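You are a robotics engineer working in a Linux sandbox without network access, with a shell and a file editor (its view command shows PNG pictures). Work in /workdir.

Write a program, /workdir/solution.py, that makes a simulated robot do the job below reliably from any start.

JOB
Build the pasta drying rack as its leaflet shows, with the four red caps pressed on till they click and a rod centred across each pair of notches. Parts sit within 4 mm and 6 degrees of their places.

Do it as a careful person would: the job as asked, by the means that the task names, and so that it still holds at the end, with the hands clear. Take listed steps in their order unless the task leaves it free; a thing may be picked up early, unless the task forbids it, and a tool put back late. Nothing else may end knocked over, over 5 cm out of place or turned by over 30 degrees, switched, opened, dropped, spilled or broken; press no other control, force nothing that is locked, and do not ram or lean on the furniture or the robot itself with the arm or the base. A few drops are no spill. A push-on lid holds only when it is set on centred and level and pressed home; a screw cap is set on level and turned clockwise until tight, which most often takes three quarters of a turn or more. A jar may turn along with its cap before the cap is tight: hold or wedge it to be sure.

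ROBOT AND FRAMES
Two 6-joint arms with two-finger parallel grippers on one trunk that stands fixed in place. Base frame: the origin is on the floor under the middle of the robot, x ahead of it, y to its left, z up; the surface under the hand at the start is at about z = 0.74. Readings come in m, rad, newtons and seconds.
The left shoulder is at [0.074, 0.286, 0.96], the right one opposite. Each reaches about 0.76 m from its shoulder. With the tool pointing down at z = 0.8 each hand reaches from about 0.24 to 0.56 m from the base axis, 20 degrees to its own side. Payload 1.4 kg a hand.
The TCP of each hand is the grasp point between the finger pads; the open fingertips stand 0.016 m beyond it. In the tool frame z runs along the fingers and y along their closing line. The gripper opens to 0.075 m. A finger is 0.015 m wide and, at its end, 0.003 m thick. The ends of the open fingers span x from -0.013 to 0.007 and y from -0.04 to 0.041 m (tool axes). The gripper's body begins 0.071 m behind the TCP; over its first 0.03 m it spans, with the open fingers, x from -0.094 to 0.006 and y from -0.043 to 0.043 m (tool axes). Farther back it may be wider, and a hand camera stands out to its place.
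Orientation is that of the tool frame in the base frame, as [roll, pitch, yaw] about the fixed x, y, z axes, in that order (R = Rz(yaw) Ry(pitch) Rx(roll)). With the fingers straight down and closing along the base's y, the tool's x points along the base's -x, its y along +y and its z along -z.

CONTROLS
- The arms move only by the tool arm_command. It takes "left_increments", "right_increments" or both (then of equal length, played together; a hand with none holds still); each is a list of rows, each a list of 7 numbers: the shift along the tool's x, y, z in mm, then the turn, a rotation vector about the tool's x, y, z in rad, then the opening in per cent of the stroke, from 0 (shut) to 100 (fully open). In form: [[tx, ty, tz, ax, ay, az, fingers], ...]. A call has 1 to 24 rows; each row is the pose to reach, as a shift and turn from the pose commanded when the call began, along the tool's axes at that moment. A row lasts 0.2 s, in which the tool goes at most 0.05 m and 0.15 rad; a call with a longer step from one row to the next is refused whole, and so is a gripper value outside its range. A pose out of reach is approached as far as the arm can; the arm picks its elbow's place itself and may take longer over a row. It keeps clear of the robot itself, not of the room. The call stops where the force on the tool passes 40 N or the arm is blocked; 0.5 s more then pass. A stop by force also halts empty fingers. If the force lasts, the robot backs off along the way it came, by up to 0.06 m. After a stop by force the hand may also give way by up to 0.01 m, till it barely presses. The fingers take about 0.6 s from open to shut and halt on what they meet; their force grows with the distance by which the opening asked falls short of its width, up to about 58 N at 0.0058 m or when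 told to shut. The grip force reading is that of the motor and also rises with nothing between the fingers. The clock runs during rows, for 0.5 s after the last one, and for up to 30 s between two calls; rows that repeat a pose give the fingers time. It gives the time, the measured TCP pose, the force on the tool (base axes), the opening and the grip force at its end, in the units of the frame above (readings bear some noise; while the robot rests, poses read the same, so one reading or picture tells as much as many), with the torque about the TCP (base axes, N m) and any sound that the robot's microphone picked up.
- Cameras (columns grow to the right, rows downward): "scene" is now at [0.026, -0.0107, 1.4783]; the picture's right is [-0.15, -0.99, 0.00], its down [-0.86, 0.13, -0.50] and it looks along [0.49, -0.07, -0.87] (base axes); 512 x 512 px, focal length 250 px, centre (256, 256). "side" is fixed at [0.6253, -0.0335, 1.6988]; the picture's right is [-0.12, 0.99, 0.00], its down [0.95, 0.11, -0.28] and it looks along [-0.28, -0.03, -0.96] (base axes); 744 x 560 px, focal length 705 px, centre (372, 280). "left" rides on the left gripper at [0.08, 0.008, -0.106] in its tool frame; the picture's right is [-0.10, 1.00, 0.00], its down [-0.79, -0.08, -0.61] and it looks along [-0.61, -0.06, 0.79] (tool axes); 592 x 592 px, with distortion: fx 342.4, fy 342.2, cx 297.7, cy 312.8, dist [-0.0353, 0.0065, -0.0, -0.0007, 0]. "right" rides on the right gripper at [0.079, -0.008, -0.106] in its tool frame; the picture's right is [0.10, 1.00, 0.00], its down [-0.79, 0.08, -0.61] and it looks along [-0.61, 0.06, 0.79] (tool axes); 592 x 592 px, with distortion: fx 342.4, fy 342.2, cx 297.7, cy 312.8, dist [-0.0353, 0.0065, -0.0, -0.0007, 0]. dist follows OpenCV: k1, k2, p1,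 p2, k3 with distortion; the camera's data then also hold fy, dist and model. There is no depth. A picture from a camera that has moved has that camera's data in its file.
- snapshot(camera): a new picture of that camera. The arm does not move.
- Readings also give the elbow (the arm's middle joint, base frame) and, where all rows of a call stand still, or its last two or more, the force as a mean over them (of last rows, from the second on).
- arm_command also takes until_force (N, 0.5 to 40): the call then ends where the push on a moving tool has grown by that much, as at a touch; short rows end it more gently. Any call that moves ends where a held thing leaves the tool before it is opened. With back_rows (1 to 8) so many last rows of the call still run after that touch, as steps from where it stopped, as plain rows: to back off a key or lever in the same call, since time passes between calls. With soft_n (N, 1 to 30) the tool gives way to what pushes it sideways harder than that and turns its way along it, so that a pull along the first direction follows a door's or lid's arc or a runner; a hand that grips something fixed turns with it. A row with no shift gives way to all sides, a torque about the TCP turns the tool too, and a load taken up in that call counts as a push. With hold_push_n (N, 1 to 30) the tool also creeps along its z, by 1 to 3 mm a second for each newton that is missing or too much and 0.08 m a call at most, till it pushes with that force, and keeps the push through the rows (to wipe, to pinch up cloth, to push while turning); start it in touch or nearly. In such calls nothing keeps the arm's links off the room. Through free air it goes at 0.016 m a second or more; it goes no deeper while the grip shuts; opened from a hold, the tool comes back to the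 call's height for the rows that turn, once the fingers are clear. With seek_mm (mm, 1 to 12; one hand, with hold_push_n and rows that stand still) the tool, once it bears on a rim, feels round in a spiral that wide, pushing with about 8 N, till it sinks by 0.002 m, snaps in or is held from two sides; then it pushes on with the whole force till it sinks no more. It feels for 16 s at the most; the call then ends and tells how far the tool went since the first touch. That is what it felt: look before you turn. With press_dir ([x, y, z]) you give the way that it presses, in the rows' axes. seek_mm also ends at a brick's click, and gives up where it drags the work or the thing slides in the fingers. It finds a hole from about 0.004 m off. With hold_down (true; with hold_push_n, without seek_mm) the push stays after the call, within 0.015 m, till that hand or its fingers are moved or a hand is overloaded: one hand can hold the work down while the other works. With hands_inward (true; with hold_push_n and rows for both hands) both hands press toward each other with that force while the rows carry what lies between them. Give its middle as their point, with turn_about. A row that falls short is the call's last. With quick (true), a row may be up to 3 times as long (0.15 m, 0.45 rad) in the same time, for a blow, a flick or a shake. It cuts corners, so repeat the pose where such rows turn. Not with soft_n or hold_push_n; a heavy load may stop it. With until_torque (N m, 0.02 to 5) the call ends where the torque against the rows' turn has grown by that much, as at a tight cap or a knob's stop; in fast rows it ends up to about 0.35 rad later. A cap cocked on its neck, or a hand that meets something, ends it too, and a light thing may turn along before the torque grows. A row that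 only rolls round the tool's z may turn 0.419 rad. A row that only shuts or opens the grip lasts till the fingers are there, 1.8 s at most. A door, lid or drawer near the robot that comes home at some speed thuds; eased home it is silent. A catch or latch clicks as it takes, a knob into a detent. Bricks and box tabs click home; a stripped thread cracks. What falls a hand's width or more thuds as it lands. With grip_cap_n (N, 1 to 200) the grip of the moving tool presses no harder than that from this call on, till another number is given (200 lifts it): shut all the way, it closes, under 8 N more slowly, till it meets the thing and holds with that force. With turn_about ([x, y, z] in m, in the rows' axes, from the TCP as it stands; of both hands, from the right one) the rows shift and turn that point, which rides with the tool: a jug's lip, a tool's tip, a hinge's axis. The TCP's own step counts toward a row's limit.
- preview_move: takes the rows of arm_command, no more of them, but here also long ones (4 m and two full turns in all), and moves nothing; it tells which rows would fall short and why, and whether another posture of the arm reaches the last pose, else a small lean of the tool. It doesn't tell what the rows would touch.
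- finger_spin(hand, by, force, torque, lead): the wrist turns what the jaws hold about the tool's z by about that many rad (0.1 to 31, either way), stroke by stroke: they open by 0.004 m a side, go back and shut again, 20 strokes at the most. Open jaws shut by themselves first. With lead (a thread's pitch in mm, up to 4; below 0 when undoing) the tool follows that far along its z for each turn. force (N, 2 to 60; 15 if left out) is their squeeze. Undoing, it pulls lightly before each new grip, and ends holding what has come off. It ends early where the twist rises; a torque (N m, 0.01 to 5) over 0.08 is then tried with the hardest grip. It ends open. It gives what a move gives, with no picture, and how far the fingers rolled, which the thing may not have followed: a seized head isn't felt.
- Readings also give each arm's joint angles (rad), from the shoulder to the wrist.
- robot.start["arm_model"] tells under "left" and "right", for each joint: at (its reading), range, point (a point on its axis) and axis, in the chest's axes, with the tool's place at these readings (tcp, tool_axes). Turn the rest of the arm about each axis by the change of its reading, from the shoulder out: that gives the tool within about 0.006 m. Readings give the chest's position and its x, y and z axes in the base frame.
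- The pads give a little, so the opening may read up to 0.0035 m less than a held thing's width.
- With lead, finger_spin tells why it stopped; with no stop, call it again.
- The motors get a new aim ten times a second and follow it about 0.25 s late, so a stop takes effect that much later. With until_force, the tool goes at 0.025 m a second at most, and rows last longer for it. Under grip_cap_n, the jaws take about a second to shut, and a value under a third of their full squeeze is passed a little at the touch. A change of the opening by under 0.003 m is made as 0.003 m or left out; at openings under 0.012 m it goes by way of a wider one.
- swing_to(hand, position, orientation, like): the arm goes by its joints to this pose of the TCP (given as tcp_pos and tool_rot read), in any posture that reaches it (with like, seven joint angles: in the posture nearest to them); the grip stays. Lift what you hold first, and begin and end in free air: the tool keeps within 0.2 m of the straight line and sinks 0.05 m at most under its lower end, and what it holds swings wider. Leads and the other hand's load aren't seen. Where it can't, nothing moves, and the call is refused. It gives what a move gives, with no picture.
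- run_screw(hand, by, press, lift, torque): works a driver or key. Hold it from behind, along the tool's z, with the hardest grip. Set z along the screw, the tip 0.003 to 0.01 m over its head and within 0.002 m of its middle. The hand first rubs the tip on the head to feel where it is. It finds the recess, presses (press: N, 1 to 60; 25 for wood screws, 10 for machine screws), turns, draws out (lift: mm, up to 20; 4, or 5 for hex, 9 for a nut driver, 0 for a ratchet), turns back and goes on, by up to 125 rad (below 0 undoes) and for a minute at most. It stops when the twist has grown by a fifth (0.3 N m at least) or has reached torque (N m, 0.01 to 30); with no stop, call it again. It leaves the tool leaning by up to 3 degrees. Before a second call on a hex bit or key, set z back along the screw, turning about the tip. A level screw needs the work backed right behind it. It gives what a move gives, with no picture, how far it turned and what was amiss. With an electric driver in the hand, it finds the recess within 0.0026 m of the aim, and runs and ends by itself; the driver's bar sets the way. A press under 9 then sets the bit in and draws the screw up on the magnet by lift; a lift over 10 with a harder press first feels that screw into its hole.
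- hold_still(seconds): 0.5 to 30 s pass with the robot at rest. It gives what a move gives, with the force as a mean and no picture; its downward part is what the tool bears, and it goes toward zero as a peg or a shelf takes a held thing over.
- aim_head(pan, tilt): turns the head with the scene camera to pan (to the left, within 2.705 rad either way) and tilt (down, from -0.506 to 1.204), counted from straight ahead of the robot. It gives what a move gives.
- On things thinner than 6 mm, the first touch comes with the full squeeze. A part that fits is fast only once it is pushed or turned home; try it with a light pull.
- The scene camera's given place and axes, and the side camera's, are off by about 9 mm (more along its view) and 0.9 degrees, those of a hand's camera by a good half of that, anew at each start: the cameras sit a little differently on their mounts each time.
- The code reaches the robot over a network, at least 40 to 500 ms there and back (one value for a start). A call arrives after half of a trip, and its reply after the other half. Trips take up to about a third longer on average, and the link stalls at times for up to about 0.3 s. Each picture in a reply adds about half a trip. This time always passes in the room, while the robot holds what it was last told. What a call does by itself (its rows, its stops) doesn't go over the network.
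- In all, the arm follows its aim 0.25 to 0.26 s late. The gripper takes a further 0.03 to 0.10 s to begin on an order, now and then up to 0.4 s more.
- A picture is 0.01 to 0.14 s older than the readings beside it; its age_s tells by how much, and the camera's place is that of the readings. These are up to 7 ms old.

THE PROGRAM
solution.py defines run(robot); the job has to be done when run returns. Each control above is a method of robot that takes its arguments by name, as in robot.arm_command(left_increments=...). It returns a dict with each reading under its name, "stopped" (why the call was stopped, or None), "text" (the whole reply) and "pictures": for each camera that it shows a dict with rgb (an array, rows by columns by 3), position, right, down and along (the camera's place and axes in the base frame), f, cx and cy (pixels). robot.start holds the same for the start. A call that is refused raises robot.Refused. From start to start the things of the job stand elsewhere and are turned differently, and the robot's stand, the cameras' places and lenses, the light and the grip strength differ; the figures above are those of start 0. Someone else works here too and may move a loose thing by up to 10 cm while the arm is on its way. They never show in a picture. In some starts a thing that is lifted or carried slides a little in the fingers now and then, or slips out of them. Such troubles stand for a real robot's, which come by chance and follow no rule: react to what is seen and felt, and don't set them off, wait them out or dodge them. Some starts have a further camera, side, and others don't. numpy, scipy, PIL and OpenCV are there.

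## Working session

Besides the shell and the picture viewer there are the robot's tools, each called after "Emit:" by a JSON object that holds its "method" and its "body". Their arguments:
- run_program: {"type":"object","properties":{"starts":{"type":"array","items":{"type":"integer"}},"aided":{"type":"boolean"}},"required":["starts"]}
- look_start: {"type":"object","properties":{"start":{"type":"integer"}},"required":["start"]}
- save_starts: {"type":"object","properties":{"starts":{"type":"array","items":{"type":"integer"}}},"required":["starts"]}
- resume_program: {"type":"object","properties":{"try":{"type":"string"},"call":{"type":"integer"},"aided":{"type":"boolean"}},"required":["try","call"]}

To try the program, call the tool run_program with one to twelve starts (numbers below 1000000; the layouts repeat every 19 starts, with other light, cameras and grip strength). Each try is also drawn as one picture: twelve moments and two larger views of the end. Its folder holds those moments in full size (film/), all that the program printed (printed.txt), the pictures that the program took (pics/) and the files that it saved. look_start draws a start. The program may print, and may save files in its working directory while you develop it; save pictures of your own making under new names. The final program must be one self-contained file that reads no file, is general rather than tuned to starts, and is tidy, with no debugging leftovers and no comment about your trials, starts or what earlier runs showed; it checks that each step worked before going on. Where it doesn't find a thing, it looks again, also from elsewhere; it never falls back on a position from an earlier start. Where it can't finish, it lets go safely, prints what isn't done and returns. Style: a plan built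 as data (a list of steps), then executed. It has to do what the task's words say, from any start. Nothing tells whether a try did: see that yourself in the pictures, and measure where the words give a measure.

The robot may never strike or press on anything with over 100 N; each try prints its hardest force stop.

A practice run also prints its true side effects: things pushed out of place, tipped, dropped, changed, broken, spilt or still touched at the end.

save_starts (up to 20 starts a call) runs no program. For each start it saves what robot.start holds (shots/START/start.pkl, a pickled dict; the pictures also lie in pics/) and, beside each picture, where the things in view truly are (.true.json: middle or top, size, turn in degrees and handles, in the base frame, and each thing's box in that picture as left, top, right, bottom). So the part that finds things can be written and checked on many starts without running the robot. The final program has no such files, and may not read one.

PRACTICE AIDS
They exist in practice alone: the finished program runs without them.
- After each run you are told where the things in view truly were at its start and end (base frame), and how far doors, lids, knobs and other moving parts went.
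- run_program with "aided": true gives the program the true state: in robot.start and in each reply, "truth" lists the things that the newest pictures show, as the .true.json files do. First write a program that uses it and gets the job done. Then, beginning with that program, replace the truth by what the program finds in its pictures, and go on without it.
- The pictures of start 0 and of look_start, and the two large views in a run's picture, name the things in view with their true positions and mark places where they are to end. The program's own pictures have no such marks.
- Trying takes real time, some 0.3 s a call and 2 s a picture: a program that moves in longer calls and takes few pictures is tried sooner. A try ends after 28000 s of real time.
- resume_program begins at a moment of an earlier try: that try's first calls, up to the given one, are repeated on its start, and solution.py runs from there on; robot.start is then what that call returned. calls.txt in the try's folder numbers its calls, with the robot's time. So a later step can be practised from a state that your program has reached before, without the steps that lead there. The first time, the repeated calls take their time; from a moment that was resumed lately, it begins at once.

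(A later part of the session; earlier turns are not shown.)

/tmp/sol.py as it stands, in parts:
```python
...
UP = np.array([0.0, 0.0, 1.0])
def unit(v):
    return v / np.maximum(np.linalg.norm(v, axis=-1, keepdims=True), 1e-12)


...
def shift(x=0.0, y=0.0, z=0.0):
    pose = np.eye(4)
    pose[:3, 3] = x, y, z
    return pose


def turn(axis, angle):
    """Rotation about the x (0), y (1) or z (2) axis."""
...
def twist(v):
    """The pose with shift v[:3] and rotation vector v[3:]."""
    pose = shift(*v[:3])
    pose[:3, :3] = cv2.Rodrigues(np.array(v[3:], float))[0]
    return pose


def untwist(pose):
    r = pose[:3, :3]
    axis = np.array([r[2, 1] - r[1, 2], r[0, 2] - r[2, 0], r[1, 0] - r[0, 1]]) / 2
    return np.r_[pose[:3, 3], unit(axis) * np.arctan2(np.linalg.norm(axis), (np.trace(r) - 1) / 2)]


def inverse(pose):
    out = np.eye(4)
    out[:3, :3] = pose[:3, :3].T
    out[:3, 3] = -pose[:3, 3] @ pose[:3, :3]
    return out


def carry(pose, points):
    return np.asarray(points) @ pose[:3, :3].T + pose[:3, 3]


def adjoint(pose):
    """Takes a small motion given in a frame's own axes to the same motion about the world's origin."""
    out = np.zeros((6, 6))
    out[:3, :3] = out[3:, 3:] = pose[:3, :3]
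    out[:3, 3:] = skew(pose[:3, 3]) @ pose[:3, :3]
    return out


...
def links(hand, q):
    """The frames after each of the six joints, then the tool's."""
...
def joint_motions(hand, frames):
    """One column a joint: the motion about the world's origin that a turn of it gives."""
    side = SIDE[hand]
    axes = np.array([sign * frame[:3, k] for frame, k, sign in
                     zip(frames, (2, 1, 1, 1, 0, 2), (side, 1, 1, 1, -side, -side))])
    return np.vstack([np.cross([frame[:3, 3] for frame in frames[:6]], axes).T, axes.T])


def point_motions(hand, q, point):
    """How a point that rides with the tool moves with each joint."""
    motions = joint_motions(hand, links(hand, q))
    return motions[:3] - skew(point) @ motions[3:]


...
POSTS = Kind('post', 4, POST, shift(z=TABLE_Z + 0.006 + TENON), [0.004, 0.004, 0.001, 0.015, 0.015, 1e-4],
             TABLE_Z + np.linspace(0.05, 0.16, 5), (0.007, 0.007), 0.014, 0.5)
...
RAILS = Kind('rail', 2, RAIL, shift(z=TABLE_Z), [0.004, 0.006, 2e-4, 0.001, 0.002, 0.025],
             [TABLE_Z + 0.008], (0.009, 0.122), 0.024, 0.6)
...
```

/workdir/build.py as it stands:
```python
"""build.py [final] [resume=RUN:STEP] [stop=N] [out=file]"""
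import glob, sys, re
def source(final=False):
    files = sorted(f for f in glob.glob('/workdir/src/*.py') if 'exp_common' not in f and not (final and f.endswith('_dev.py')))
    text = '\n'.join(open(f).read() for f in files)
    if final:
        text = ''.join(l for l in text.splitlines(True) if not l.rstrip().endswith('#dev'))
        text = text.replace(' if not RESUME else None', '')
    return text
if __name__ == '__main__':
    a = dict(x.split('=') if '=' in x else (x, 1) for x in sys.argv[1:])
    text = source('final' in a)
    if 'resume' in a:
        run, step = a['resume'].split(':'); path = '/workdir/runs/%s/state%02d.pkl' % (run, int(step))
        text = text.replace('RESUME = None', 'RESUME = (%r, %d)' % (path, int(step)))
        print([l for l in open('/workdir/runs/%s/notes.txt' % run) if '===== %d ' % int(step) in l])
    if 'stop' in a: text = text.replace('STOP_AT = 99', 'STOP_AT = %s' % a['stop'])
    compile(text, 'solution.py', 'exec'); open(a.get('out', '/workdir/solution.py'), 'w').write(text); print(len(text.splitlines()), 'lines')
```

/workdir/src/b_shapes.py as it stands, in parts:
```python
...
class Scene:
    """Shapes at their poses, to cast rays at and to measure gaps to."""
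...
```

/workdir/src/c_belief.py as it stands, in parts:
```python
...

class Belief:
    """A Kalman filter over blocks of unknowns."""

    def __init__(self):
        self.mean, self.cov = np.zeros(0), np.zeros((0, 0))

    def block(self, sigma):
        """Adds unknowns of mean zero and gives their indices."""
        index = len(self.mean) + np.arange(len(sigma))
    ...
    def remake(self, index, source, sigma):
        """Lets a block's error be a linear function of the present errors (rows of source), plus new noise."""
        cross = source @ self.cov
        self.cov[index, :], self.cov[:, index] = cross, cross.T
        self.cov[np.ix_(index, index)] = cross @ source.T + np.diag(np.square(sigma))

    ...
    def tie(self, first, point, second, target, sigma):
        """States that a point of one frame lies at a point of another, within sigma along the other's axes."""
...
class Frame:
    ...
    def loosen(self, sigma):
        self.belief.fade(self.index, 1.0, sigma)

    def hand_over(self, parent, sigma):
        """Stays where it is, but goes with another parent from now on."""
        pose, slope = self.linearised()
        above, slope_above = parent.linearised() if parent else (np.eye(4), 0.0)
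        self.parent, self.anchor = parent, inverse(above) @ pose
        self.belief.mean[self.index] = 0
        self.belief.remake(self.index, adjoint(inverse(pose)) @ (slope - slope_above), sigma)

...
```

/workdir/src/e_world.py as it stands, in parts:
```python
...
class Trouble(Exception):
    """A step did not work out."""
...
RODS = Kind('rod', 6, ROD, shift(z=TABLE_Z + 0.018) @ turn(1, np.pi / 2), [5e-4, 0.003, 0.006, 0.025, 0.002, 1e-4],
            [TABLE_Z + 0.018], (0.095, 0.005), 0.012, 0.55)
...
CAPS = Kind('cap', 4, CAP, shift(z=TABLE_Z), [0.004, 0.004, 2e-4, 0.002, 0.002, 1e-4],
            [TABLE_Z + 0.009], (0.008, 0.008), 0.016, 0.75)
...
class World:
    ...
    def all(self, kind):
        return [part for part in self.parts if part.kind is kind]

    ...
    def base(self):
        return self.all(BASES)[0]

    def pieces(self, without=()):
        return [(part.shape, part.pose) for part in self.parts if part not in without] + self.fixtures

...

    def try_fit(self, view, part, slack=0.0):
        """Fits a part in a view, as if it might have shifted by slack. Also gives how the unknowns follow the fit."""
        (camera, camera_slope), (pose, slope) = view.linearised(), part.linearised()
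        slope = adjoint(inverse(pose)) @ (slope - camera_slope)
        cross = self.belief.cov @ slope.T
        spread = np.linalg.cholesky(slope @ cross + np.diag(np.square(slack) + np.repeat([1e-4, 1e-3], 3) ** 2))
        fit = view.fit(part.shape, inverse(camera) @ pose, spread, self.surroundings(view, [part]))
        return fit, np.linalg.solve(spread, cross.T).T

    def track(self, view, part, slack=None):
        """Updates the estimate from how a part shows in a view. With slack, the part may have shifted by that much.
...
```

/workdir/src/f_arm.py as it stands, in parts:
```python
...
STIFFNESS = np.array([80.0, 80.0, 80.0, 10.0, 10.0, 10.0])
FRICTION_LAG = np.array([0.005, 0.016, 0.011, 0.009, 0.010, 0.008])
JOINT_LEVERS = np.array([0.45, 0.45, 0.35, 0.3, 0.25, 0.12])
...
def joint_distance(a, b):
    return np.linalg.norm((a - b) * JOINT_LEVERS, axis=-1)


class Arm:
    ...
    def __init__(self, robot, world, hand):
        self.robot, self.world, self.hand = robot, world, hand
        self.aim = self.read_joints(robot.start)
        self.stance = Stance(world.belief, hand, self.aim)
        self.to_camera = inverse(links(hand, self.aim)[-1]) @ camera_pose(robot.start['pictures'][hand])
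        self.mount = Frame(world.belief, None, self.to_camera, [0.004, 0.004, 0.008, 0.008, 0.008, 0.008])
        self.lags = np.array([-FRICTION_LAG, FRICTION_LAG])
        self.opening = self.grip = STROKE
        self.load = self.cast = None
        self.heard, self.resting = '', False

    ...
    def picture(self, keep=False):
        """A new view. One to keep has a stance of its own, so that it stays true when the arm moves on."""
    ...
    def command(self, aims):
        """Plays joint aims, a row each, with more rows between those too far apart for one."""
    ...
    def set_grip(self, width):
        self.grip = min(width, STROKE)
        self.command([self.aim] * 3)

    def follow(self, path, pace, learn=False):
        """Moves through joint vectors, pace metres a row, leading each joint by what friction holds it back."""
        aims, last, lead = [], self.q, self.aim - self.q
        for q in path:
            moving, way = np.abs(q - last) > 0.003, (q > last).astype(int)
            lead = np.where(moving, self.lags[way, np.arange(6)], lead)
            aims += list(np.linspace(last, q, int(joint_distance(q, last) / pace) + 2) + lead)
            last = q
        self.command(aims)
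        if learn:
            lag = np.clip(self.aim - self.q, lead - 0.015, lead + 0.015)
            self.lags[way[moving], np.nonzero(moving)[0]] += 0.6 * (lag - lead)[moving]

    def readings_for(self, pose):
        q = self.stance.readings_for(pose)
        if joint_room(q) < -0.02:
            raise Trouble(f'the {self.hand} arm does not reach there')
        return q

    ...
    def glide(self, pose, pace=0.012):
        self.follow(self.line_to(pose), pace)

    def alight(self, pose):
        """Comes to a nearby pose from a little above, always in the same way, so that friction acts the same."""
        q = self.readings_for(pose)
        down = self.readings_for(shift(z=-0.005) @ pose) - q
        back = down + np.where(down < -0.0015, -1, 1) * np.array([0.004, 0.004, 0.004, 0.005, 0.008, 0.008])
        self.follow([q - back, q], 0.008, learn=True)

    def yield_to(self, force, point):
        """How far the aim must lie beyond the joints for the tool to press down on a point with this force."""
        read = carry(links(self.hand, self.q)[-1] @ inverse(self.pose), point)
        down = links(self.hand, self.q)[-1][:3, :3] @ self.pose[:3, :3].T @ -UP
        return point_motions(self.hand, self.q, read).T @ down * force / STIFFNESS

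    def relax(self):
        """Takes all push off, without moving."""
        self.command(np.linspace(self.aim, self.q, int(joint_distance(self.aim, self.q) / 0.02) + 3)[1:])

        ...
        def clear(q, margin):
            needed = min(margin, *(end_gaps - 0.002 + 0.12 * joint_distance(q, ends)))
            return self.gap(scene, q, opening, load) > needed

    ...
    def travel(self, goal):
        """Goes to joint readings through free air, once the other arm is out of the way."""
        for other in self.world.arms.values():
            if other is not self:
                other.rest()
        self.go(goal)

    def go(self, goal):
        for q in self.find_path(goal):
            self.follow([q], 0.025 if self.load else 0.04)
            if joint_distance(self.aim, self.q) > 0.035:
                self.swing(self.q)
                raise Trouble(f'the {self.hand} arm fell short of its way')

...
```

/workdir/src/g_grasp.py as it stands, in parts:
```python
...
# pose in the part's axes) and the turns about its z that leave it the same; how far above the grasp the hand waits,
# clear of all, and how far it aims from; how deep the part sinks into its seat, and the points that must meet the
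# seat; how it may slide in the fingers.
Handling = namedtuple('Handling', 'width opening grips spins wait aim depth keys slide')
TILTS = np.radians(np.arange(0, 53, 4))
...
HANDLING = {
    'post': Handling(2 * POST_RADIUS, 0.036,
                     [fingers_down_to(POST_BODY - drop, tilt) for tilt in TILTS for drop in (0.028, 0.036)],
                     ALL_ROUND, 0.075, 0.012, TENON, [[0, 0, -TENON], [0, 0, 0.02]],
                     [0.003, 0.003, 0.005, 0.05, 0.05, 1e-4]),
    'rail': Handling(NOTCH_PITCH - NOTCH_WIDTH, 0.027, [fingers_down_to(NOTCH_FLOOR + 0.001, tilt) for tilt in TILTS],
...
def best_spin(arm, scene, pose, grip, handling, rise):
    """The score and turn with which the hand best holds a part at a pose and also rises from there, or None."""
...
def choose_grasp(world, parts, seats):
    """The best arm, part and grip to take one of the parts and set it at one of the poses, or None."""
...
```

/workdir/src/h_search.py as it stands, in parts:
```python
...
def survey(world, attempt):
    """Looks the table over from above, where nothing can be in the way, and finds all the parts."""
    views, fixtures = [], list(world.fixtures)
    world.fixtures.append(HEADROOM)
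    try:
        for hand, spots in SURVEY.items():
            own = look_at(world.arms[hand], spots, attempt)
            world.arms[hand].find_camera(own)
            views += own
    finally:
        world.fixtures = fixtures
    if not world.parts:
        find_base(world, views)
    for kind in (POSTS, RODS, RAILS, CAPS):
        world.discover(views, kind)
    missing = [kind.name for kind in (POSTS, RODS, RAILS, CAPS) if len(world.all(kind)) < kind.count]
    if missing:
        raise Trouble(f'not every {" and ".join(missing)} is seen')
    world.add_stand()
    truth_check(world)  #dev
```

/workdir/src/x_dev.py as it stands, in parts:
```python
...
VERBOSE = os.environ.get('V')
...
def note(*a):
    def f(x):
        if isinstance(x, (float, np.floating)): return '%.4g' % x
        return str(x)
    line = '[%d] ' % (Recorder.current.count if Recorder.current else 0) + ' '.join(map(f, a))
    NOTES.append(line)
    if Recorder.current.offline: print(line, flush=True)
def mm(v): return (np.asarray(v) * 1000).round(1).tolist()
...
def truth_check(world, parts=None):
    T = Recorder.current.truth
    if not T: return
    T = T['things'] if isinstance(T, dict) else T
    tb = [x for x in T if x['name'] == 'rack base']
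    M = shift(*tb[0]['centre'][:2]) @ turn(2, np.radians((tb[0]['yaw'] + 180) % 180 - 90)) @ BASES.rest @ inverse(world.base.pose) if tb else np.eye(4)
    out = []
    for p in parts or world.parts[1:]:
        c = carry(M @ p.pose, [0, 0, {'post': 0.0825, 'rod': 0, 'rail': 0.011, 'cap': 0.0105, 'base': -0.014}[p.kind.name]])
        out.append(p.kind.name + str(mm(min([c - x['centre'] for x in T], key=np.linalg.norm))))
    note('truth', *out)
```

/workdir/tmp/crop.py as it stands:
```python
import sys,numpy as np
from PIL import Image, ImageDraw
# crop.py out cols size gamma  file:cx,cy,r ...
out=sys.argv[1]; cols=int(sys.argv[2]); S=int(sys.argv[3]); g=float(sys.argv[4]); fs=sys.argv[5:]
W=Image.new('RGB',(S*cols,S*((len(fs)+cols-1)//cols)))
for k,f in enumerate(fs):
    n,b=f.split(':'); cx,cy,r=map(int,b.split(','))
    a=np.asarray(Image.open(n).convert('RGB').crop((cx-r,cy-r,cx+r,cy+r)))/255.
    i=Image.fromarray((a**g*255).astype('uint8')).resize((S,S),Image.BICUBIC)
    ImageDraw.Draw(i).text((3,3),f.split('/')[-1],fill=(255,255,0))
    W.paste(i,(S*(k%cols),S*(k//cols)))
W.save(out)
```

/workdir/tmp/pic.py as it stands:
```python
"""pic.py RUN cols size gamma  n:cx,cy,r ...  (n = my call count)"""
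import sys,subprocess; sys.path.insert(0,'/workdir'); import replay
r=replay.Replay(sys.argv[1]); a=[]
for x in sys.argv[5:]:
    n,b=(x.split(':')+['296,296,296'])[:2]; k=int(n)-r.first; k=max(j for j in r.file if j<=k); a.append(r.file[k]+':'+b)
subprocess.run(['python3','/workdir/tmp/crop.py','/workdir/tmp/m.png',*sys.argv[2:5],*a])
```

```bash
cd /workdir; python3 - <<'EOF'
p='/workdir/src/f_arm.py'; s=open(p).read()
a=s.index("    def follow("); b=s.index("    def readings_for(")
s=s[:a]+'''    def follow(self, path, pace):
        """Moves through joint vectors, pace metres a row, leading each joint by what friction holds it back."""
        aims, last, lead = [], self.q, self.aim - self.q
        for q in path:
            lead = np.where(np.abs(q - last) > 0.003, self.lags[(q > last).astype(int), JOINTS], lead)
            aims += list(np.linspace(last, q, int(joint_distance(q, last) / pace) + 2) + lead)
            last = q
        self.command(aims)

    def steer(self, pose, points, free=True):
        """Takes a short step to a pose, for the sake of some points that ride with the tool. A joint that starts from
        rest within its friction moves less exactly than one that goes on, so as few of them as will do are moved."""
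        q, frames = self.q, links(self.hand, self.q)
        effect = [point_motions(self.hand, q, point) * [[1], [1], [0.4]] for point in carry(frames[-1], points)]
        effect = np.vstack([np.vstack(effect) / np.sqrt(len(effect)), 0.06 * joint_motions(self.hand, frames)[3:],
                            0.02 * np.eye(6)])
        wanted, lag = effect @ (self.readings_for(pose) - q), self.aim - q
        back, ahead = self.lags.mean(0) + 0.8 * (self.lags - self.lags.mean(0))
        options = []
        for moved in itertools.product((0, 1), repeat=6):
            step = np.linalg.lstsq(effect * moved, wanted, rcond=None)[0] * moved
            lead = np.where(step > 0, np.maximum(lag, ahead), np.where(step < 0, np.minimum(lag, back), lag))
            doubt = (0.0003 * np.array(moved) + np.minimum(0.15 * np.abs(lead - lag), 0.0012)) * effect
            options.append((np.sum((effect @ step - wanted) ** 2) + np.sum(doubt ** 2), step, lead))
        _, step, lead = min(options, key=lambda option: option[0])
        self.command(np.linspace(q, q + step, int(np.linalg.norm(wanted) / 0.002) + 2)[1:] + lead)
        note('   steer', mm(step), 'lead', mm(lead), 'got', mm(self.q - q)) if VERBOSE else 0  #dev
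        if free:
            slid = np.nonzero((self.q - q) * np.sign(step) > 0.002)[0]
            way = (step[slid] > 0).astype(int)
            self.lags[way, slid] += 0.5 * np.clip((self.aim - self.q)[slid] - self.lags[way, slid], -0.006, 0.006)

'''+s[b:]
a=s.index("    def alight("); b=s.index("    def yield_to(")
s=s[:a]+s[b:]
s=s.replace("FRICTION_LAG = np.array([0.005, 0.016, 0.011, 0.009, 0.010, 0.008])","FRICTION_LAGS = np.array([[-0.004, -0.011, -0.013, -0.012, -0.008, -0.007], [0.004, 0.011, 0.009, 0.012, 0.008, 0.007]])\nJOINTS = np.arange(6)")
s=s.replace("np.array([-FRICTION_LAG, FRICTION_LAG])","FRICTION_LAGS.copy()")
open(p,'w').write(s)

p='/workdir/src/c_belief.py'; s=open(p).read()
s=s.replace("""class Belief:""",'''def covariance(sigma):
    """From standard deviations, or from a matrix whose columns are the independent errors."""
    return np.diag(np.square(sigma)) if np.ndim(sigma) == 1 else sigma @ sigma.T


class Belief:''').replace("cross @ source.T + np.diag(np.square(sigma))","cross @ source.T + covariance(sigma)")
open(p,'w').write(s)
p='/workdir/src/e_world.py'; s=open(p).read()
s=s.replace("def try_fit(self, view, part, slack=0.0):","def try_fit(self, view, part, slack=(0.0,) * 6):").replace("slope @ cross + np.diag(np.square(slack) + np.repeat([1e-4, 1e-3], 3) ** 2)","slope @ cross + covariance(slack) + covariance(np.repeat([1e-4, 1e-3], 3))")
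open(p,'w').write(s)
p='/workdir/src/g_grasp.py'; s=open(p).read()
s=s.replace("""and the points that must meet the
# seat; how it may slide in the fingers.""","""and the points that must meet the
# seat.""").replace(" keys slide'"," keys'")
import re
s=re.sub(r"\]\],\n +\[0\.00[23], [^\n]*\]\),","]]),",s)
open(p,'w').write(s)
EOF
sed -n 14,32p src/g_grasp.py
cat > src/i_handle.py <<'EOF'

# ---------------------------------------------------------------- taking and setting parts

# How far things may shift: on the table, in the closing fingers, in the shut fingers, and when they are let go.
NUDGE = np.array([0.004, 0.004, 1e-4, 1e-4, 1e-4, 0.03])
CLOSING = np.array([0.001, 0.002, 0.001, 0.015, 0.015, 0.02])
SLIDING = np.array([0.003, 0.0005, 0.004, 0.005, 0.06, 0.005])
RELEASE = np.array([0.002, 0.002, 0.002, 0.02, 0.02, 0.02])
HOVER = 0.004
# A seat gives, for each key point of its part, the seated thing and the point of it that the key point meets.
Seat = namedtuple('Seat', 'name kind marks')


def seat_pose(world, seat, height=0.0):
    """The pose of a part in its seat, or so high above it, by where the things that bear it stand now."""
    keys = np.array(HANDLING[seat.kind.name].keys)
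    marks = np.array([carry(world.seated[name].pose, point + height * UP) for name, point in seat.marks])
    pose = world.base.pose @ seat.kind.rest
    have, want = pose[:3, :3] @ unit(keys[1] - keys[0]), unit(marks[1] - marks[0])
    pose = twist(np.r_[0, 0, 0, np.cross(have, want)]) @ pose
    return shift(*(marks - carry(pose, keys)).mean(0)) @ pose


def key_misses(part, pose):
    """How far a part's key points are from where they would be at a pose."""
    keys = HANDLING[part.kind.name].keys
    return carry(part.pose, keys) - carry(pose, keys)


def about_pads(part, sigma):
    """Shifts and turns of a held part about the finger pads, in the part's own axes."""
    return adjoint(inverse(part.local) @ shift(-0.003, 0, 0.006)) * sigma


def home_in(arm, look, goal, points, tolerance):
    """Creeps down to the pose goal(), looking after each step, till some points of the tool's frame are over their
    places within the tolerance."""
    for steps in range(16):
        look()
        miss = carry(arm.pose, points) - carry(goal(), points)
        height = miss[:, 2].min()
        note('  miss', mm(miss))  #dev
        if np.linalg.norm(miss[:, :2], axis=1).max() < tolerance * max(1, steps / 7) and -0.003 < height < 0.004:
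            return
        arm.steer(shift(z=max(height - 0.005, 0) if height > -0.002 else 0.006) @ goal(), points, height > 0)
    raise Trouble(f'the {arm.hand} arm does not settle')


def take(arm, part, grip, spin):
    """Grips a part and lifts it clear."""
    handling, world, pads = HANDLING[part.kind.name], arm.world, [[0, 0, 0.01]]

    def grasp(height):
        return shift(z=height) @ part.pose @ turn(2, spin) @ grip

    def look():
        if not world.track(arm.picture(), part, np.multiply(part.kind.sigma, 1.0)):
            raise Trouble(f'the {part.kind.name} is not where it was')

    arm.grip = handling.opening
    arm.travel(arm.readings_for(grasp(handling.wait)))
    look()
    arm.glide(grasp(handling.aim + 0.007))
    home_in(arm, look, lambda: grasp(handling.aim), pads, 0.0015)
    arm.steer(grasp(0.004), pads)
    arm.steer(grasp(0), pads)
    note('  at grasp', mm(arm.pose[:3, 3] - grasp(0)[:3, 3]))  #dev
    look()
    note('  at grasp', mm(arm.pose[:3, 3] - grasp(0)[:3, 3]))  #dev
    arm.set_grip(0)
    note('  shut', mm(arm.opening), mm(arm.pose[:3, 3] - grasp(0)[:3, 3]))  #dev
    if abs(arm.opening - handling.width + 0.0015) > 0.002:
        raise Trouble(f'the fingers shut to {arm.opening:.4f} m on the {part.kind.name}')
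    arm.load = part
    part.hand_over(arm.stance, np.zeros(6))
    part.loosen(about_pads(part, CLOSING))
    arm.glide(shift(z=handling.wait) @ arm.pose)
    see_load(arm, arm.picture())


def see_load(arm, view):
    part = arm.load
    before = part.local  #dev
    seen = arm.world.track(view, part, about_pads(part, SLIDING))
    note('  load', seen, mm(untwist(inverse(shift(-0.003, 0, 0.006)) @ part.local @ inverse(before) @ shift(-0.003, 0, 0.006))), 'opening', mm(arm.opening))  #dev
    if arm.opening < HANDLING[part.kind.name].width / 2:
        raise Trouble(f'the {part.kind.name} has slipped out')


def set_in(arm, seat):
    """Carries the load to its seat and lowers it in."""
    part, world = arm.load, arm.world
    handling = HANDLING[part.kind.name]
    choice = best_spin(arm, Scene(world.pieces([part])), seat_pose(world, seat), inverse(part.local), handling,
                       handling.depth + 0.02)
    if not choice:
        raise Trouble(f'the {arm.hand} arm does not reach the seat')

    def wanted(height):
        return seat_pose(world, seat, height) @ turn(2, choice[1])

    def goal(height):
        return wanted(height) @ inverse(part.local)

    def points():
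        return carry(part.local, handling.keys)

    def look():
        view = arm.picture()
        seen = [world.track(view, world.base, NUDGE)]
        seen += [world.track(view, other) for other in world.seated.values() if other is not world.base]
        note('  rack', ''.join({None: '.', True: 'o', False: 'X'}[s] for s in seen))  #dev
        see_load(arm, view)

    arm.travel(arm.readings_for(goal(handling.depth + 0.03)))
    look()
    arm.glide(goal(handling.depth + HOVER + 0.012))
    for peck in range(6):
        home_in(arm, look, lambda: goal(handling.depth + HOVER), points(), 0.0008)
        arm.steer(goal(handling.depth - 0.011), points(), False)
        note('  entered', mm(key_misses(part, wanted(handling.depth))))  #dev
        look()
        note('  entered', mm(key_misses(part, wanted(handling.depth))))  #dev
        if key_misses(part, wanted(handling.depth))[:, 2].max() < -0.004:
            break
        arm.glide(goal(handling.depth + HOVER + 0.012), 0.006)
    else:
        raise Trouble(f'the {part.kind.name} does not go in')
    arm.steer(goal(-0.001), points(), False)
    note('  down', mm(key_misses(part, wanted(0))))  #dev
    seated = arm.aim
    arm.heard = ''
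    for force in (8, 14, 20, 26, 32) if part.kind is CAPS else (3,):
        arm.command(np.linspace(arm.aim, seated + arm.yield_to(force, part.pose[:3, 3]), 4)[1:])
        note('  pressed', force, mm(key_misses(part, wanted(0))), 'click' in arm.heard)  #dev
        if 'click' in arm.heard:
            break
    look()
    note('  seated', mm(key_misses(part, wanted(0))))  #dev
    arm.relax()
    arm.load = None
    part.hand_over(world.base, RELEASE)
    arm.set_grip(handling.opening)
    arm.glide(shift(z=handling.wait) @ arm.pose)
    part.seat, world.seated[seat.name] = seat, part
    view = arm.picture()
    seen = [world.track(view, world.base, NUDGE), world.track(view, part)]
    note('  left', seen, mm(key_misses(part, wanted(0))))  #dev
    for name, point in seat.marks:
        key = min(handling.keys, key=lambda key: np.linalg.norm(carry(part.pose, key) - carry(world.seated[name].pose, point)))
        world.belief.tie(part, key, world.seated[name], point, np.array([0.003 if part.kind is RODS else 3e-4, 3e-4, 3e-4]))
    truth_check(world, [part])  #dev


def fit_part(world, attempt, seat):
    """Takes a loose part of the seat's kind and sets it in the seat."""
    loose = [part for part in world.all(seat.kind) if not part.seat]
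    choice = choose_grasp(world, loose, [seat_pose(world, seat)])
    if not choice:
        raise Trouble(f'no arm can bring a {seat.kind.name} there')
    note(' choice', choice.arm.hand, choice.score, mm(choice.part.pose[:3, 3]), 'tilt', np.degrees(np.arccos(-(seat.kind.rest @ choice.grip)[2, 2])), 'spin', choice.spin)  #dev
    take(*choice[1:])
    set_in(choice.arm, seat)
EOF
sed -i "s/^VERBOSE = .*/VERBOSE = 1/" src/x_dev.py; sed -i '/seen = \[self.track(view, part) for part in new\]  #dev/d; /if VERBOSE else 0; continue  #dev/d' src/e_world.py; python3 build.py stop=8;  python3 replay.py 010_start0 0 2 | tail -12 | cut -c1-200
```

```text
    """The tilted tool whose lowest fingertip corner is at a height, with the middle of the pads' ends over x."""
    pose = hand_pose((0, 0, 0), 0, tilt)
    return shift(x - carry(pose, [-0.003, 0, 0.008])[0], 0, height - carry(pose, FINGER_TIPS[0])[2]) @ pose


HANDLING = {
    'post': Handling(2 * POST_RADIUS, 0.036,
                     [fingers_down_to(POST_BODY - drop, tilt) for tilt in TILTS for drop in (0.028, 0.036)],
                     ALL_ROUND, 0.075, 0.012, TENON, [[0, 0, -TENON], [0, 0, 0.02]]),
    'rail': Handling(NOTCH_PITCH - NOTCH_WIDTH, 0.027, [fingers_down_to(NOTCH_FLOOR + 0.001, tilt) for tilt in TILTS],
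                     [0.0], 0.045, 0.014, PIN, [[0, -HOLE_Y, 0], [0, HOLE_Y, 0]]),
    'cap': Handling(2 * CAP_RADIUS, 0.04, [fingers_down_to(0.004, tilt) for tilt in TILTS],
                    ALL_ROUND, 0.05, 0.012, PIN - RAIL_HEIGHT, [[0, 0, 0], [0, 0, 0.01]]),
    'rod': Handling(2 * ROD_RADIUS, 0.022,
                    [turn(1, -np.pi / 2) @ fingers_down_to(-0.009, tilt, x) for tilt in TILTS for x in (-0.02, -0.079)],
                    ALL_ROUND, 0.045, 0.018, RAIL_HEIGHT - NOTCH_FLOOR, [[0, 0, -HOLE_X], [0, 0, HOLE_X]]),
}
Choice = namedtuple('Choice', 'score arm part grip spin')

1563 lines
[2] ===== 0 find the parts clock 1.9 cpu 0.5475
[36] sightings ['r', 'r', 'r', 'r', 'r', 'l', 'l', 'l', 'l', 'l', 'l']
[36] post ([371.3, -331.1, 767.3], 0.72) ([524.3, -304.7, 767.0], 0.79) ([472.8, -313.3, 767.0], 0.75) ([426.1, -322.9, 767.7], 0.5)
[36] rod ([409.4, 96.4, 757.4], 0.76) ([411.9, 123.4, 758.5], 0.7) ([414.7, 150.4, 758.6], 0.74) ([423.7, 231.4, 757.4], 0.76) ([417.7, 177.3, 758.2], 0.76) ([420.9, 204.3, 757.4], 0.76)
[36] rail ([351.8, -86.3, 740.0], 0.88) ([258.1, -41.2, 739.9], 0.87)
[36] cap ([280.8, -227.8, 739.9], 0.96) ([380.7, 285.1, 739.6], 0.33) ([231.6, -236.2, 739.9], 0.94) ([247.2, -303.8, 739.7], 0.94)
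[36] cap ([280.0, -228.1, 739.9], 0.96) ([230.8, -236.3, 740.0], 0.95) ([246.1, -303.9, 739.8], 0.94) ([596.2, -208.5, 740.0], 0.94)
[36] truth post[-1.3, 0.2, 2.2] post[-0.7, -1.2, 1.8] post[-1.1, -0.3, 1.9] post[0.7, -0.9, 2.6] rod[1.7, 0.8, -0.6] rod[1.0, 0.9, 0.5] rod[1.6, 0.9, 0.6] rod[3.1, 0.9, -0.5] rod[2.4, 0.8, 0.3] rod[2.
[36] ===== 1 fit the far left post clock 53.5 cpu 22.96
[36]  choice right -0.7995 [370.9, -330.2, 767.7] tilt 36 spin 6.109
DIVERGED at 39 swing_to
```

```bash
cd /workdir; sed -i "s/'post': 0.0825/'post': 0.081/" src/x_dev.py; python3 - <<'EOF'
p='/workdir/src/h_search.py'; s=open(p).read()
s=s.replace("""    for kind in (POSTS, RODS, RAILS, CAPS):
        world.discover""","""    for kind in (RAILS, CAPS, RODS, POSTS):
        world.discover""")
open(p,'w').write(s)
EOF
python3 replay.py 010_start0 0 1 | tail -12 | cut -c1-300; python3 build.py stop=9
```

```text
[2] ===== 0 find the parts clock 1.9 cpu 0.4672
[36] sightings ['r', 'r', 'r', 'r', 'r', 'l', 'l', 'l', 'l', 'l', 'l']
[36] rail ([352.9, -85.6, 740.1], 0.92) ([259.3, -40.8, 740.1], 0.88)
[36] cap ([380.7, 288.0, 739.6], 0.35) ([283.3, -225.8, 739.9], 1.0) ([234.2, -234.5, 740.0], 0.99) ([250.1, -302.1, 739.8], 0.99)
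[36] cap ([282.2, -227.2, 740.0], 1.0) ([233.0, -235.8, 740.0], 0.99) ([248.7, -303.4, 739.9], 0.99) ([597.2, -205.9, 739.9], 0.92)
[36] rod ([407.9, 99.1, 757.6], 0.78) ([421.3, 234.1, 757.5], 0.83) ([410.5, 126.3, 758.6], 0.75) ([413.0, 153.2, 758.3], 0.81) ([418.7, 207.1, 757.5], 0.82) ([415.8, 180.2, 758.0], 0.8)
[36] post ([371.7, -328.3, 767.9], 0.72) ([524.8, -300.6, 767.5], 0.8) ([481.6, -309.9, 767.4], 0.39) ([428.2, -319.2, 767.6], 0.41)
[36] post ([372.9, -328.3, 768.0], 0.72) ([525.9, -300.3, 767.5], 0.68) ([423.1, -318.7, 767.5], 0.61)
find the parts: not every post is seen
[36] TROUBLE find the parts not every post is seen
DIVERGED at 39 swing_to
1563 lines
```

Emit:
{"method": "run_program", "body": {"starts": [0], "aided": true}}

```text
start 0: the program ran to its end; ended at 363 s after 274 calls; force stops 0; side effects: none; picture: runs/014_start0/film.png
truly, at the start (base frame, m): rack base middle [0.454, -0.064, 0.754], turned -90.0 degrees; rack post middle [0.373, -0.328, 0.848], turned -80.0 degrees; rack post middle [0.424, -0.318, 0.848], turned -80.0 degrees; rack post middle [0.475, -0.309, 0.848], turned -80.0 degrees; rack post middle [0.526, -0.299, 0.848], turned -80.0 degrees; notched rail middle [0.352, -0.084, 0.751], turned -91.0 degrees; notched rail middle [0.258, -0.04, 0.751], turned -77.0 degrees; drying rod middle [0.418, 0.234, 0.758], turned -95.0 degrees; drying rod middle [0.416, 0.207, 0.758], turned -95.0 degrees; drying rod middle [0.413, 0.18, 0.758], turned -95.0 degrees; drying rod middle [0.411, 0.153, 0.758], turned -95.0 degrees; drying rod middle [0.409, 0.126, 0.758], turned -95.0 degrees; drying rod middle [0.406, 0.099, 0.758], turned -95.0 degrees; post cap middle [0.233, -0.236, 0.75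], turned 161.0 degrees; post cap middle [0.282, -0.227, 0.75], turned 61.0 degrees; post cap middle [0.249, -0.303, 0.75], turned 89.0 degrees
truly, at the end (base frame, m): rack base middle [0.454, -0.064, 0.754], turned -90.0 degrees; rack post middle [0.505, 0.046, 0.849], turned -29.0 degrees; rack post middle [0.506, -0.174, 0.849], turned -71.0 degrees; rack post middle [0.401, 0.046, 0.849], turned -29.0 degrees; rack post middle [0.402, -0.175, 0.849], turned -58.0 degrees; notched rail middle [0.505, -0.064, 0.929], turned -89.0 degrees; notched rail middle [0.258, -0.04, 0.751], turned -77.0 degrees; drying rod middle [0.418, 0.234, 0.758], turned -95.0 degrees; drying rod middle [0.416, 0.207, 0.758], turned -95.0 degrees; drying rod middle [0.413, 0.18, 0.758], turned -95.0 degrees; drying rod middle [0.411, 0.153, 0.758], turned -95.0 degrees; drying rod middle [0.409, 0.126, 0.758], turned -95.0 degrees; drying rod middle [0.406, 0.099, 0.758], turned -95.0 degrees; post cap middle [0.233, -0.236, 0.75], turned 161.0 degrees; post cap middle [0.282, -0.227, 0.75], turned 61.0 degrees; post cap middle [0.249, -0.303, 0.75], turned 89.0 degrees
find the parts: not every post is seen
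fit the near rail: the rail is not where it was
Not done: fit the near rail; fit the far left cap; fit the far right cap; fit the near left cap; fit the near right cap; fit the rod 1; fit the rod 2; fit the rod 3; fit the rod 4; fit the rod 5; fit the rod 6
```

```bash
cd /workdir; R=$(ls -d runs/* | tail -1); echo $R; tail -n +8 $R/notes.txt | tr -d ',' | sed 's/\.0\b//g' | cut -c1-170 | head -75
```

```text
runs/014_start0
[36] post ([370.7 -329.4 767.8] 0.68) ([524.3 -302.5 767.5] 0.8) ([483.4 -312 766.9] 0.37)
[36] post ([371.9 -329.4 767.8] 0.67) ([525.5 -302.3 767.4] 0.67)
[36] TROUBLE find the parts not every post is seen
[70] post ([421.8 -320.2 767.9] 0.74) ([472.9 -311.4 767.9] 0.75)
[70] truth rail[-0.5 0.3 0.2] rail[-0.4 1 0.3] cap[-1.2 0.6 0.5] cap[-1.4 1.1 0.6] cap[-1.5 0.5 0.5] cap[70.9 94.3 -97.6] rod[1.5 0.7 -0.3] rod[2.9 0.7 -0.2] rod[0.8 0.9 
[70] ===== 1 fit the far left post clock 122 cpu 17.44
[70]  choice right -0.7986 [371.5 -329.4 767.7] tilt 36 spin 6.109
[76]   miss [[-1.1 -0.6 6.1]]
[77]    steer [2.5 12.8 10.6 -22 0 0] lead [3.6 14.1 6.8 -11.2 1 2] got [6.3 20.2 8.7 -20.4 2.4 1.9]
[78]   miss [[-0.6 0.7 -0.5]]
[79]    steer [0 11.8 25.1 -41.4 2.9 0] lead [2.4 9.4 6.7 -10.8 6.4 1.4] got [0.5 14.9 23.1 -40.2 4.6 -0.7]
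[80]    steer [0 3.8 13.4 -20.5 0 1] lead [1.9 6.3 8.7 -12 4.7 5.6] got [0.3 3.2 14.3 -17.5 0.1 4.2]
[80]   at grasp [-0.9 0.4 -0.5]
[81]   at grasp [-1.1 0.4 -0.2]
[82]   shut 16.7 [-0.8 0.4 -0.4]
[84]   load True [0.2 0.3 2.5 0.9 -2.9 -4.4] opening 16.7
[87]   rack o
[87]   load True [-0.3 0 0.5 0.7 2.6 2.3] opening 16.7
[89]   rack o
[89]   load True [-0.3 0 0.2 0.8 2.8 1.1] opening 16.7
[89]   miss [[-3.3 -3.1 2.4] [-2.8 -2.6 2.4]]
[90]    steer [0 -7.6 30 -39 -2.1 -0.7] lead [2.4 -9.2 6.2 -11 -8.7 -6.4] got [-1.4 1.3 27.6 -30.9 -5.9 -6.1]
[91]   rack o
[91]   load True [-0 0 -0 1.2 0.3 1.8] opening 16.7
[91]   miss [[-3.2 -1.7 -5.3] [-2.8 -1.3 -5.3]]
[92]    steer [0 -20 0 0 3.8 2.5] lead [3.1 -16.4 4.7 -13.5 5.1 3.8] got [0.8 -12 6.8 -7.5 3.3 2.5]
[93]   rack o
[93]   load True [-0.1 0 0.1 1 1.1 1.3] opening 16.7
[93]   miss [[-1.6 -0.4 -0.4] [-1.6 -0.3 -0.4]]
[94]    steer [0 2.9 -5.3 0 1.3 -2.5] lead [1.4 5.4 -10.9 -3.4 5.1 -3.1] got [-0.4 4.8 -4.3 -4.8 -0.6 -0.5]
[95]   rack o
[95]   load True [-0.1 0 0.1 0.6 1 0.8] opening 16.7
[95]   miss [[0.4 1.1 0] [0.3 1.1 0]]
[96]    steer [0 -0 -1.2 4.1 0.9 -3.2] lead [1.3 6 -15.1 9.2 5.1 -5] got [-0.2 0 -1.9 2.1 1.8 -1.2]
[97]   rack o
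[97]   load True [-0.1 0 0.1 0.6 0.8 0.7] opening 16.7
[97]   miss [[0.6 -0.1 0.2] [0.4 0 0.2]]
[98]    steer [0 5.8 49.9 -54.8 -3.7 -3.3] lead [1.1 6.9 6.3 -13.6 -5.1 -7.4] got [-0.9 3.3 46.2 -51.1 -6.3 -2.2]
[98]   entered [[0.6 1 -8.5] [0.4 1 -8.5]]
[99]   rack o
[99]   load True [-0 0 0 1.3 0.4 1.7] opening 16.7
[99]   entered [[0.9 0.7 -8.1] [0.6 0.7 -8.1]]
[100]    steer [0 10.5 35.2 -41.2 -1.8 -3.1] lead [1.1 11.5 6.4 -15 -5.1 -9.1] got [1.1 8 37.1 -46.3 -1.4 -6.1]
[100]   down [[1.1 1.1 0.1] [0.8 1.2 0.1]]
[101]   pressed 3 [[-0.1 0.5 -2.8] [-0.2 0.7 -2.8]] False
[102]   rack o
[102]   load True [-0 0 0 2.2 0.3 3.1] opening 16.7
[102]   seated [[0.8 0.5 -1.3] [0.5 0.6 -1.3]]
[106]   left [None True] [[-0 0.1 0.6] [-0 0 0.6]]
[106] truth post[1.1 -0 0]
[106] ===== 2 fit the far right post clock 173.6 cpu 20.73
[106]  choice right -0.3451 [422 -320.3 767.9] tilt 16 spin 0.1745
[112]   miss [[1.2 -0.5 8.4]]
[113]    steer [3.8 8.4 8.5 -7.1 5.3 0] lead [1.3 12.6 6.3 -13.6 5.1 9.5] got [4.5 7.1 17.7 -20.2 6.3 3.4]
[114]   miss [[-0 -0.8 1.7]]
[115]    steer [2.8 13.2 22.4 -31.3 0 -3.4] lead [0.9 16 3.6 -10.9 4.3 -3.1] got [1.6 18.6 16 -27.7 0.8 -4.3]
[116]    steer [1.6 -0 15.9 -17.6 0 0] lead [2.1 10.5 10 -14.5 3.5 -2.2] got [0.4 4.2 13.8 -16 0.6 0.3]
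[116]   at grasp [-0 -0.5 -1]
[117]   at grasp [-0.2 -0.8 -0.6]
[118]   shut 16.7 [0 -1.1 -2]
[120]   load True [-0.4 -0.9 0.6 -5.8 2.1 3.7] opening 16.7
[123]   rack oo
[123]   load True [0.2 -0 -0.1 -0.1 -0.9 0.2] opening 16.7
[125]   rack oo
[125]   load True [-0.1 0 0.2 1.1 1.5 0.1] opening 16.7
[125]   miss [[-0.6 -2.2 8.7] [-0.4 -2 8.7]]
[126]    steer [2.6 -5.5 29.4 -29.8 -2.6 0] lead [4.6 -13.9 7.6 -12.4 -6.9 7.6] got [4.3 -0.8 33.1 -29.9 1.5 4.7]
[127]   rack oo
[127]   load True [-0.1 0 0.1 0.6 0.7 0.3] opening 16.7
[127]   miss [[-2.5 -1 0.8] [-2.1 -0.8 0.8]]
[128]    steer [0 -5.1 12.7 -17 -1.9 -4] lead [3.4 -17.8 4.9 -13.4 -9.7 -2.3] got [1 -6.3 18 -23.1 -5.7 -1.9]
[129]   rack oo
[129]   load True [-0.1 0 0.1 0.9 0.6 1.8] opening 16.7
[129]   miss [[-0.1 2.6 -0.5] [-0.2 2.5 -0.5]]
[130]    steer [0 -2.3 2.6 -0 7.4 -4.1] lead [3.2 -14.2 2.2 -5.8 4.1 -4.8] got [1.7 -2.4 10.9 -7.6 7 -4.1]
```

```bash
cd /workdir; cat > tmp/n.sh <<'EOF'
#!/bin/bash
# n.sh RUN [grep-v pattern]
grep -v -E "steer|${2:-zzzz}" /workdir/runs/$1/notes.txt | tr -d ',' | sed 's/\.0\b//g; s/  */ /g; s/opening.*//' | cut -c1-150 | awk '{n=$1; if(n==p){$1=""; printf " |%s",$0} else {printf "\n%s",$0}; p=n}'; echo
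EOF
chmod +x tmp/n.sh; tmp/n.sh 014_start0 | awk -F'[][]' '$2>130' | sed 's/load True/L/' | cut -c1-170; python3 tmp/pic.py 014_start0 3 592 0.7 240 246 256 262 270 274
```

```text
[131] rack oo | L [-0.1 0 0.1 -0.3 0.9 -2.2] | miss [[-1 1.1 -2] [-1.1 1.2 -2]]
[133] rack oo | L [-0.1 0 0.1 0.7 0.6 1.7] | miss [[-0.2 1.2 5.7] [-0.3 1.3 5.7]]
[135] rack oo | L [-0 0 0 0.9 0.3 2.6] | miss [[0.6 -0.1 5.8] [0.4 0 5.8]]
[137] rack oo | L [-1 0.1 0.9 1.5 10.8 0.7] | miss [[-2.5 -1.8 -2.2] [-1.5 -1.2 -2.1]]
[139] rack oo | L [0.3 -0 -0.2 0.1 -3.4 0.9] | miss [[-0.8 -1.4 0.9] [-0.5 -1.1 0.9]]
[141] rack oo | L [-0.1 0 0.1 0.5 -0.1 1.6] | miss [[-1.4 -0.6 1.2] [-1.4 -0.6 1.2]]
[143] rack oo | L [-0.1 0 0.1 0.5 0.3 1.5] | miss [[0.7 0.4 0.7] [0.5 0.3 0.7]]
[144] entered [[2.1 0.5 -1.3] [1.7 0.3 -1.3]]
[145] rack oo | L [0.1 -0 -0.1 -0 -0.7 0] | entered [[2.1 0.6 -0.5] [1.6 0.4 -0.5]]
[147] rack oo | L [0 0 -0 0.1 -0.2 0.1] | miss [[-0.4 -0.2 12.6] [-0.5 -0.3 12.6]]
[149] rack oo | L [0 -0 -0 0.1 -0.2 0.4] | miss [[-0.6 -0.3 9.9] [-0.4 -0.3 9.9]]
[151] rack oo | L [0 -0 -0 0.1 -0.3 0.5] | miss [[-1.2 -0.7 2.6] [-0.9 -0.7 2.6]]
[153] rack oo | L [0 0 -0 0.2 -0.1 0.8] | miss [[0.2 0.1 -1.4] [0.4 -0.1 -1.4]]
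[154] entered [[-0.3 -0.6 -10.7] [-0.1 -0.7 -10.7]]
[155] rack oo | L [0.1 -0 -0.1 -0.2 -0.6 -0.7] | entered [[-0.5 -0.2 -10.3] [-0.4 -0.4 -10.3]]
[156] down [[-0.1 -0.1 0.4] [-0.2 -0.4 0.4]]
[157] pressed 3 [[-0.2 -0.3 0] [-0.5 -0.6 0]] False
[158] rack oo | L [-0 0 0 0.2 0.1 0.8] | seated [[-0.2 -0.3 0.5] [-0.5 -0.5 0.5]]
[162] left [True True] [[-0.6 -0.4 0.8] [-0.5 -0.2 0.8]] | truth post[0.2 0.4 -0] | ===== 3 fit the near left post clock 229.7 cpu 25.99 | choice right -0.4133 [473.2 -31
[167] miss [[-0.3 -1.3 8.7]]
[169] miss [[0.3 -1.5 2.8]]
[171] miss [[2.5 -1.8 -1.2]]
[173] miss [[-2.5 -0 0.4]]
[175] miss [[-1.2 -0.2 2.2]]
[177] at grasp [0.1 0.3 -1.2]
[178] at grasp [0 -0.5 -1]
[179] shut 16.6 [0.2 -0.4 -1.3]
[181] L [-0.4 -0.4 0.5 2.1 11.3 -1.9] 
[184] rack oo. | L [-0.6 0.1 0.5 1.2 3.7 -0.1]
[186] rack oo. | L [-0.4 0 0.4 -0.1 2.7 -0.7] | miss [[-1.8 -2.4 8.4] [-1.4 -1.9 8.4]]
[188] rack oo. | L [-0.3 0 0.3 0.3 1.7 0.3] | miss [[0.5 0.7 4.7] [0.5 0.7 4.7]]
[190] rack oo. | L [-0.1 0 0.1 0.6 0.9 1.4] | miss [[-0.3 0 -0.3] [-0.3 0 -0.3]]
[191] entered [[-0.9 -0.2 -9.5] [-0.9 -0.3 -9.5]]
[192] rack oo. | L [-0.1 0 0.1 0.6 0.4 1.8] | entered [[-0.5 -0.2 -9.1] [-0.5 -0.3 -9.1]]
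[193] down [[-0.5 -0.2 -0] [-0.4 -0.1 -0]]
[194] pressed 3 [[-1.1 0.1 -1.7] [-1 0.2 -1.7]] False
[195] rack oo. | L [-0.2 0 0.2 0.4 1 0.8] | seated [[0.1 0.5 -0.4] [0.1 0.5 -0.4]]
[199] left [True True] [[0.1 0.5 -0.3] [0.1 0.6 -0.3]] | truth post[0.8 0.3 0] | ===== 4 fit the near right post clock 272.1 cpu 29.27 | choice right -0.3939 [525.3 -302.
[205] miss [[0.9 1.8 6.2]]
[207] miss [[-0.3 1.1 0.1]]
[209] at grasp [-0.7 -1.2 -1.4]
[210] at grasp [-0.7 -0.4 -1.5]
[211] shut 16.7 [-0.5 0.1 -1.8]
[213] L [2 0.1 3.5 8.2 -2.5 -4.2] 
[215] rack oooo | L [-0.1 0 0.1 0.7 0.1 0.5]
[217] rack oooo | L [-0.5 0 0.5 0.5 3 0.8] | miss [[-1.3 1 10.3] [-1.1 0.9 10.3]]
[219] rack oooo | L [-0.2 0 0.2 0.5 1.2 1.3] | miss [[-1.3 -1 4.2] [-0.9 -0.7 4.2]]
[221] rack oooo | L [-0 0 0 0.4 0.2 0.8] | miss [[-1.3 -1.5 -2.7] [-1.1 -1.2 -2.7]]
[223] rack oooo | L [-0.1 0 0.1 0.3 0.5 0.7] | miss [[-0.3 -0.6 6.6] [-0.2 -0.3 6.6]]
[225] rack oooo | L [-0.1 0 0.1 0.2 0.6 0.4] | miss [[2.2 0.4 5.1] [1.8 0.6 5.1]]
[227] rack oooo | L [-0 0 0 0.4 0.3 1.2] | miss [[0.7 -0.1 -0.5] [0.5 0.1 -0.5]]
[228] entered [[-0.8 -0.6 -10.9] [-0.8 -0.5 -10.9]]
[229] rack oooo | L [-0 0 0 0.3 0.2 0.8] | entered [[-0.6 0.1 -10.6] [-0.7 0.2 -10.6]]
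[230] down [[-0.7 -0.5 -0.5] [-0.5 -0.4 -0.5]]
[231] pressed 3 [[-1.3 -0 -0.8] [-0.9 -0.1 -0.8]] False
[232] rack oooo | L [-0 0 0 -0.3 0 -0.7] | seated [[-0.6 -0.3 0.2] [-0.4 -0.3 0.2]]
[236] left [True True] [[-0.6 -0.3 0.8] [-0.6 -0.2 0.8]] | truth post[-0.1 1.2 -0] | ===== 5 fit the far rail clock 315 cpu 32.55 | choice right -1.454 [351.9 -85.3 740.1
[242] miss [[-1.3 -0.8 7.2]]
[244] miss [[-0.5 -0.2 1.6]]
[246] at grasp [-0.6 -0.7 -0.6]
[247] at grasp [-0.6 -0.6 0.2]
[248] shut 18.8 [-0.5 -0.6 -0.1]
[250] L [0.1 -0.4 0.3 0.2 -2.6 -0.5] 
[254] rack ooo.. | L [-0 -0 0 -0.2 1.1 -0.4]
[256] rack ooo.. | L [-0 0 0 0.1 0.4 -0.1] | miss [[-0.8 -0.2 9.6] [-0.5 -0.2 9.1]]
[258] rack ooo.. | L [-0 -0 0 -0 0.2 -0.1] | miss [[-0.9 -0.6 4.3] [-0.7 -0.6 4.3]]
[260] rack ooo.. | L [-0 -0 0 -0 0.1 -0.1] | miss [[0.1 -0.2 0.5] [0.1 -0.2 0.9]]
[261] entered [[1.4 0.2 -10.7] [1.5 0.2 -9.3]]
[262] rack ooo.. | L [-0 -0 0 -0 0.2 -0.1] | entered [[0.6 0.1 -11.3] [0.4 0.1 -10.1]]
[263] down [[1.7 0.6 0.4] [0.1 0.6 1.3]]
[264] pressed 3 [[1.1 -0.7 -0.7] [-0.8 -0.7 -0.3]] False
[265] rack ooo.. | L [-0 -0 -0 0.1 0.4 -0.3] | seated [[0.9 -1.3 -0.1] [-0.9 -1.3 0.1]]
[269] left [True True] [[0.2 -0.2 0.3] [-0.2 -0.2 -0.2]] | truth rail[0.5 -0.2 0.4] | ===== 6 fit the near rail clock 355.8 cpu 35.08 | choice right -1.092 [258 -40.4 740
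[274] TROUBLE fit the near rail the rail is not where it was | ===== 17 end clock 362.9 cpu 35.56
```

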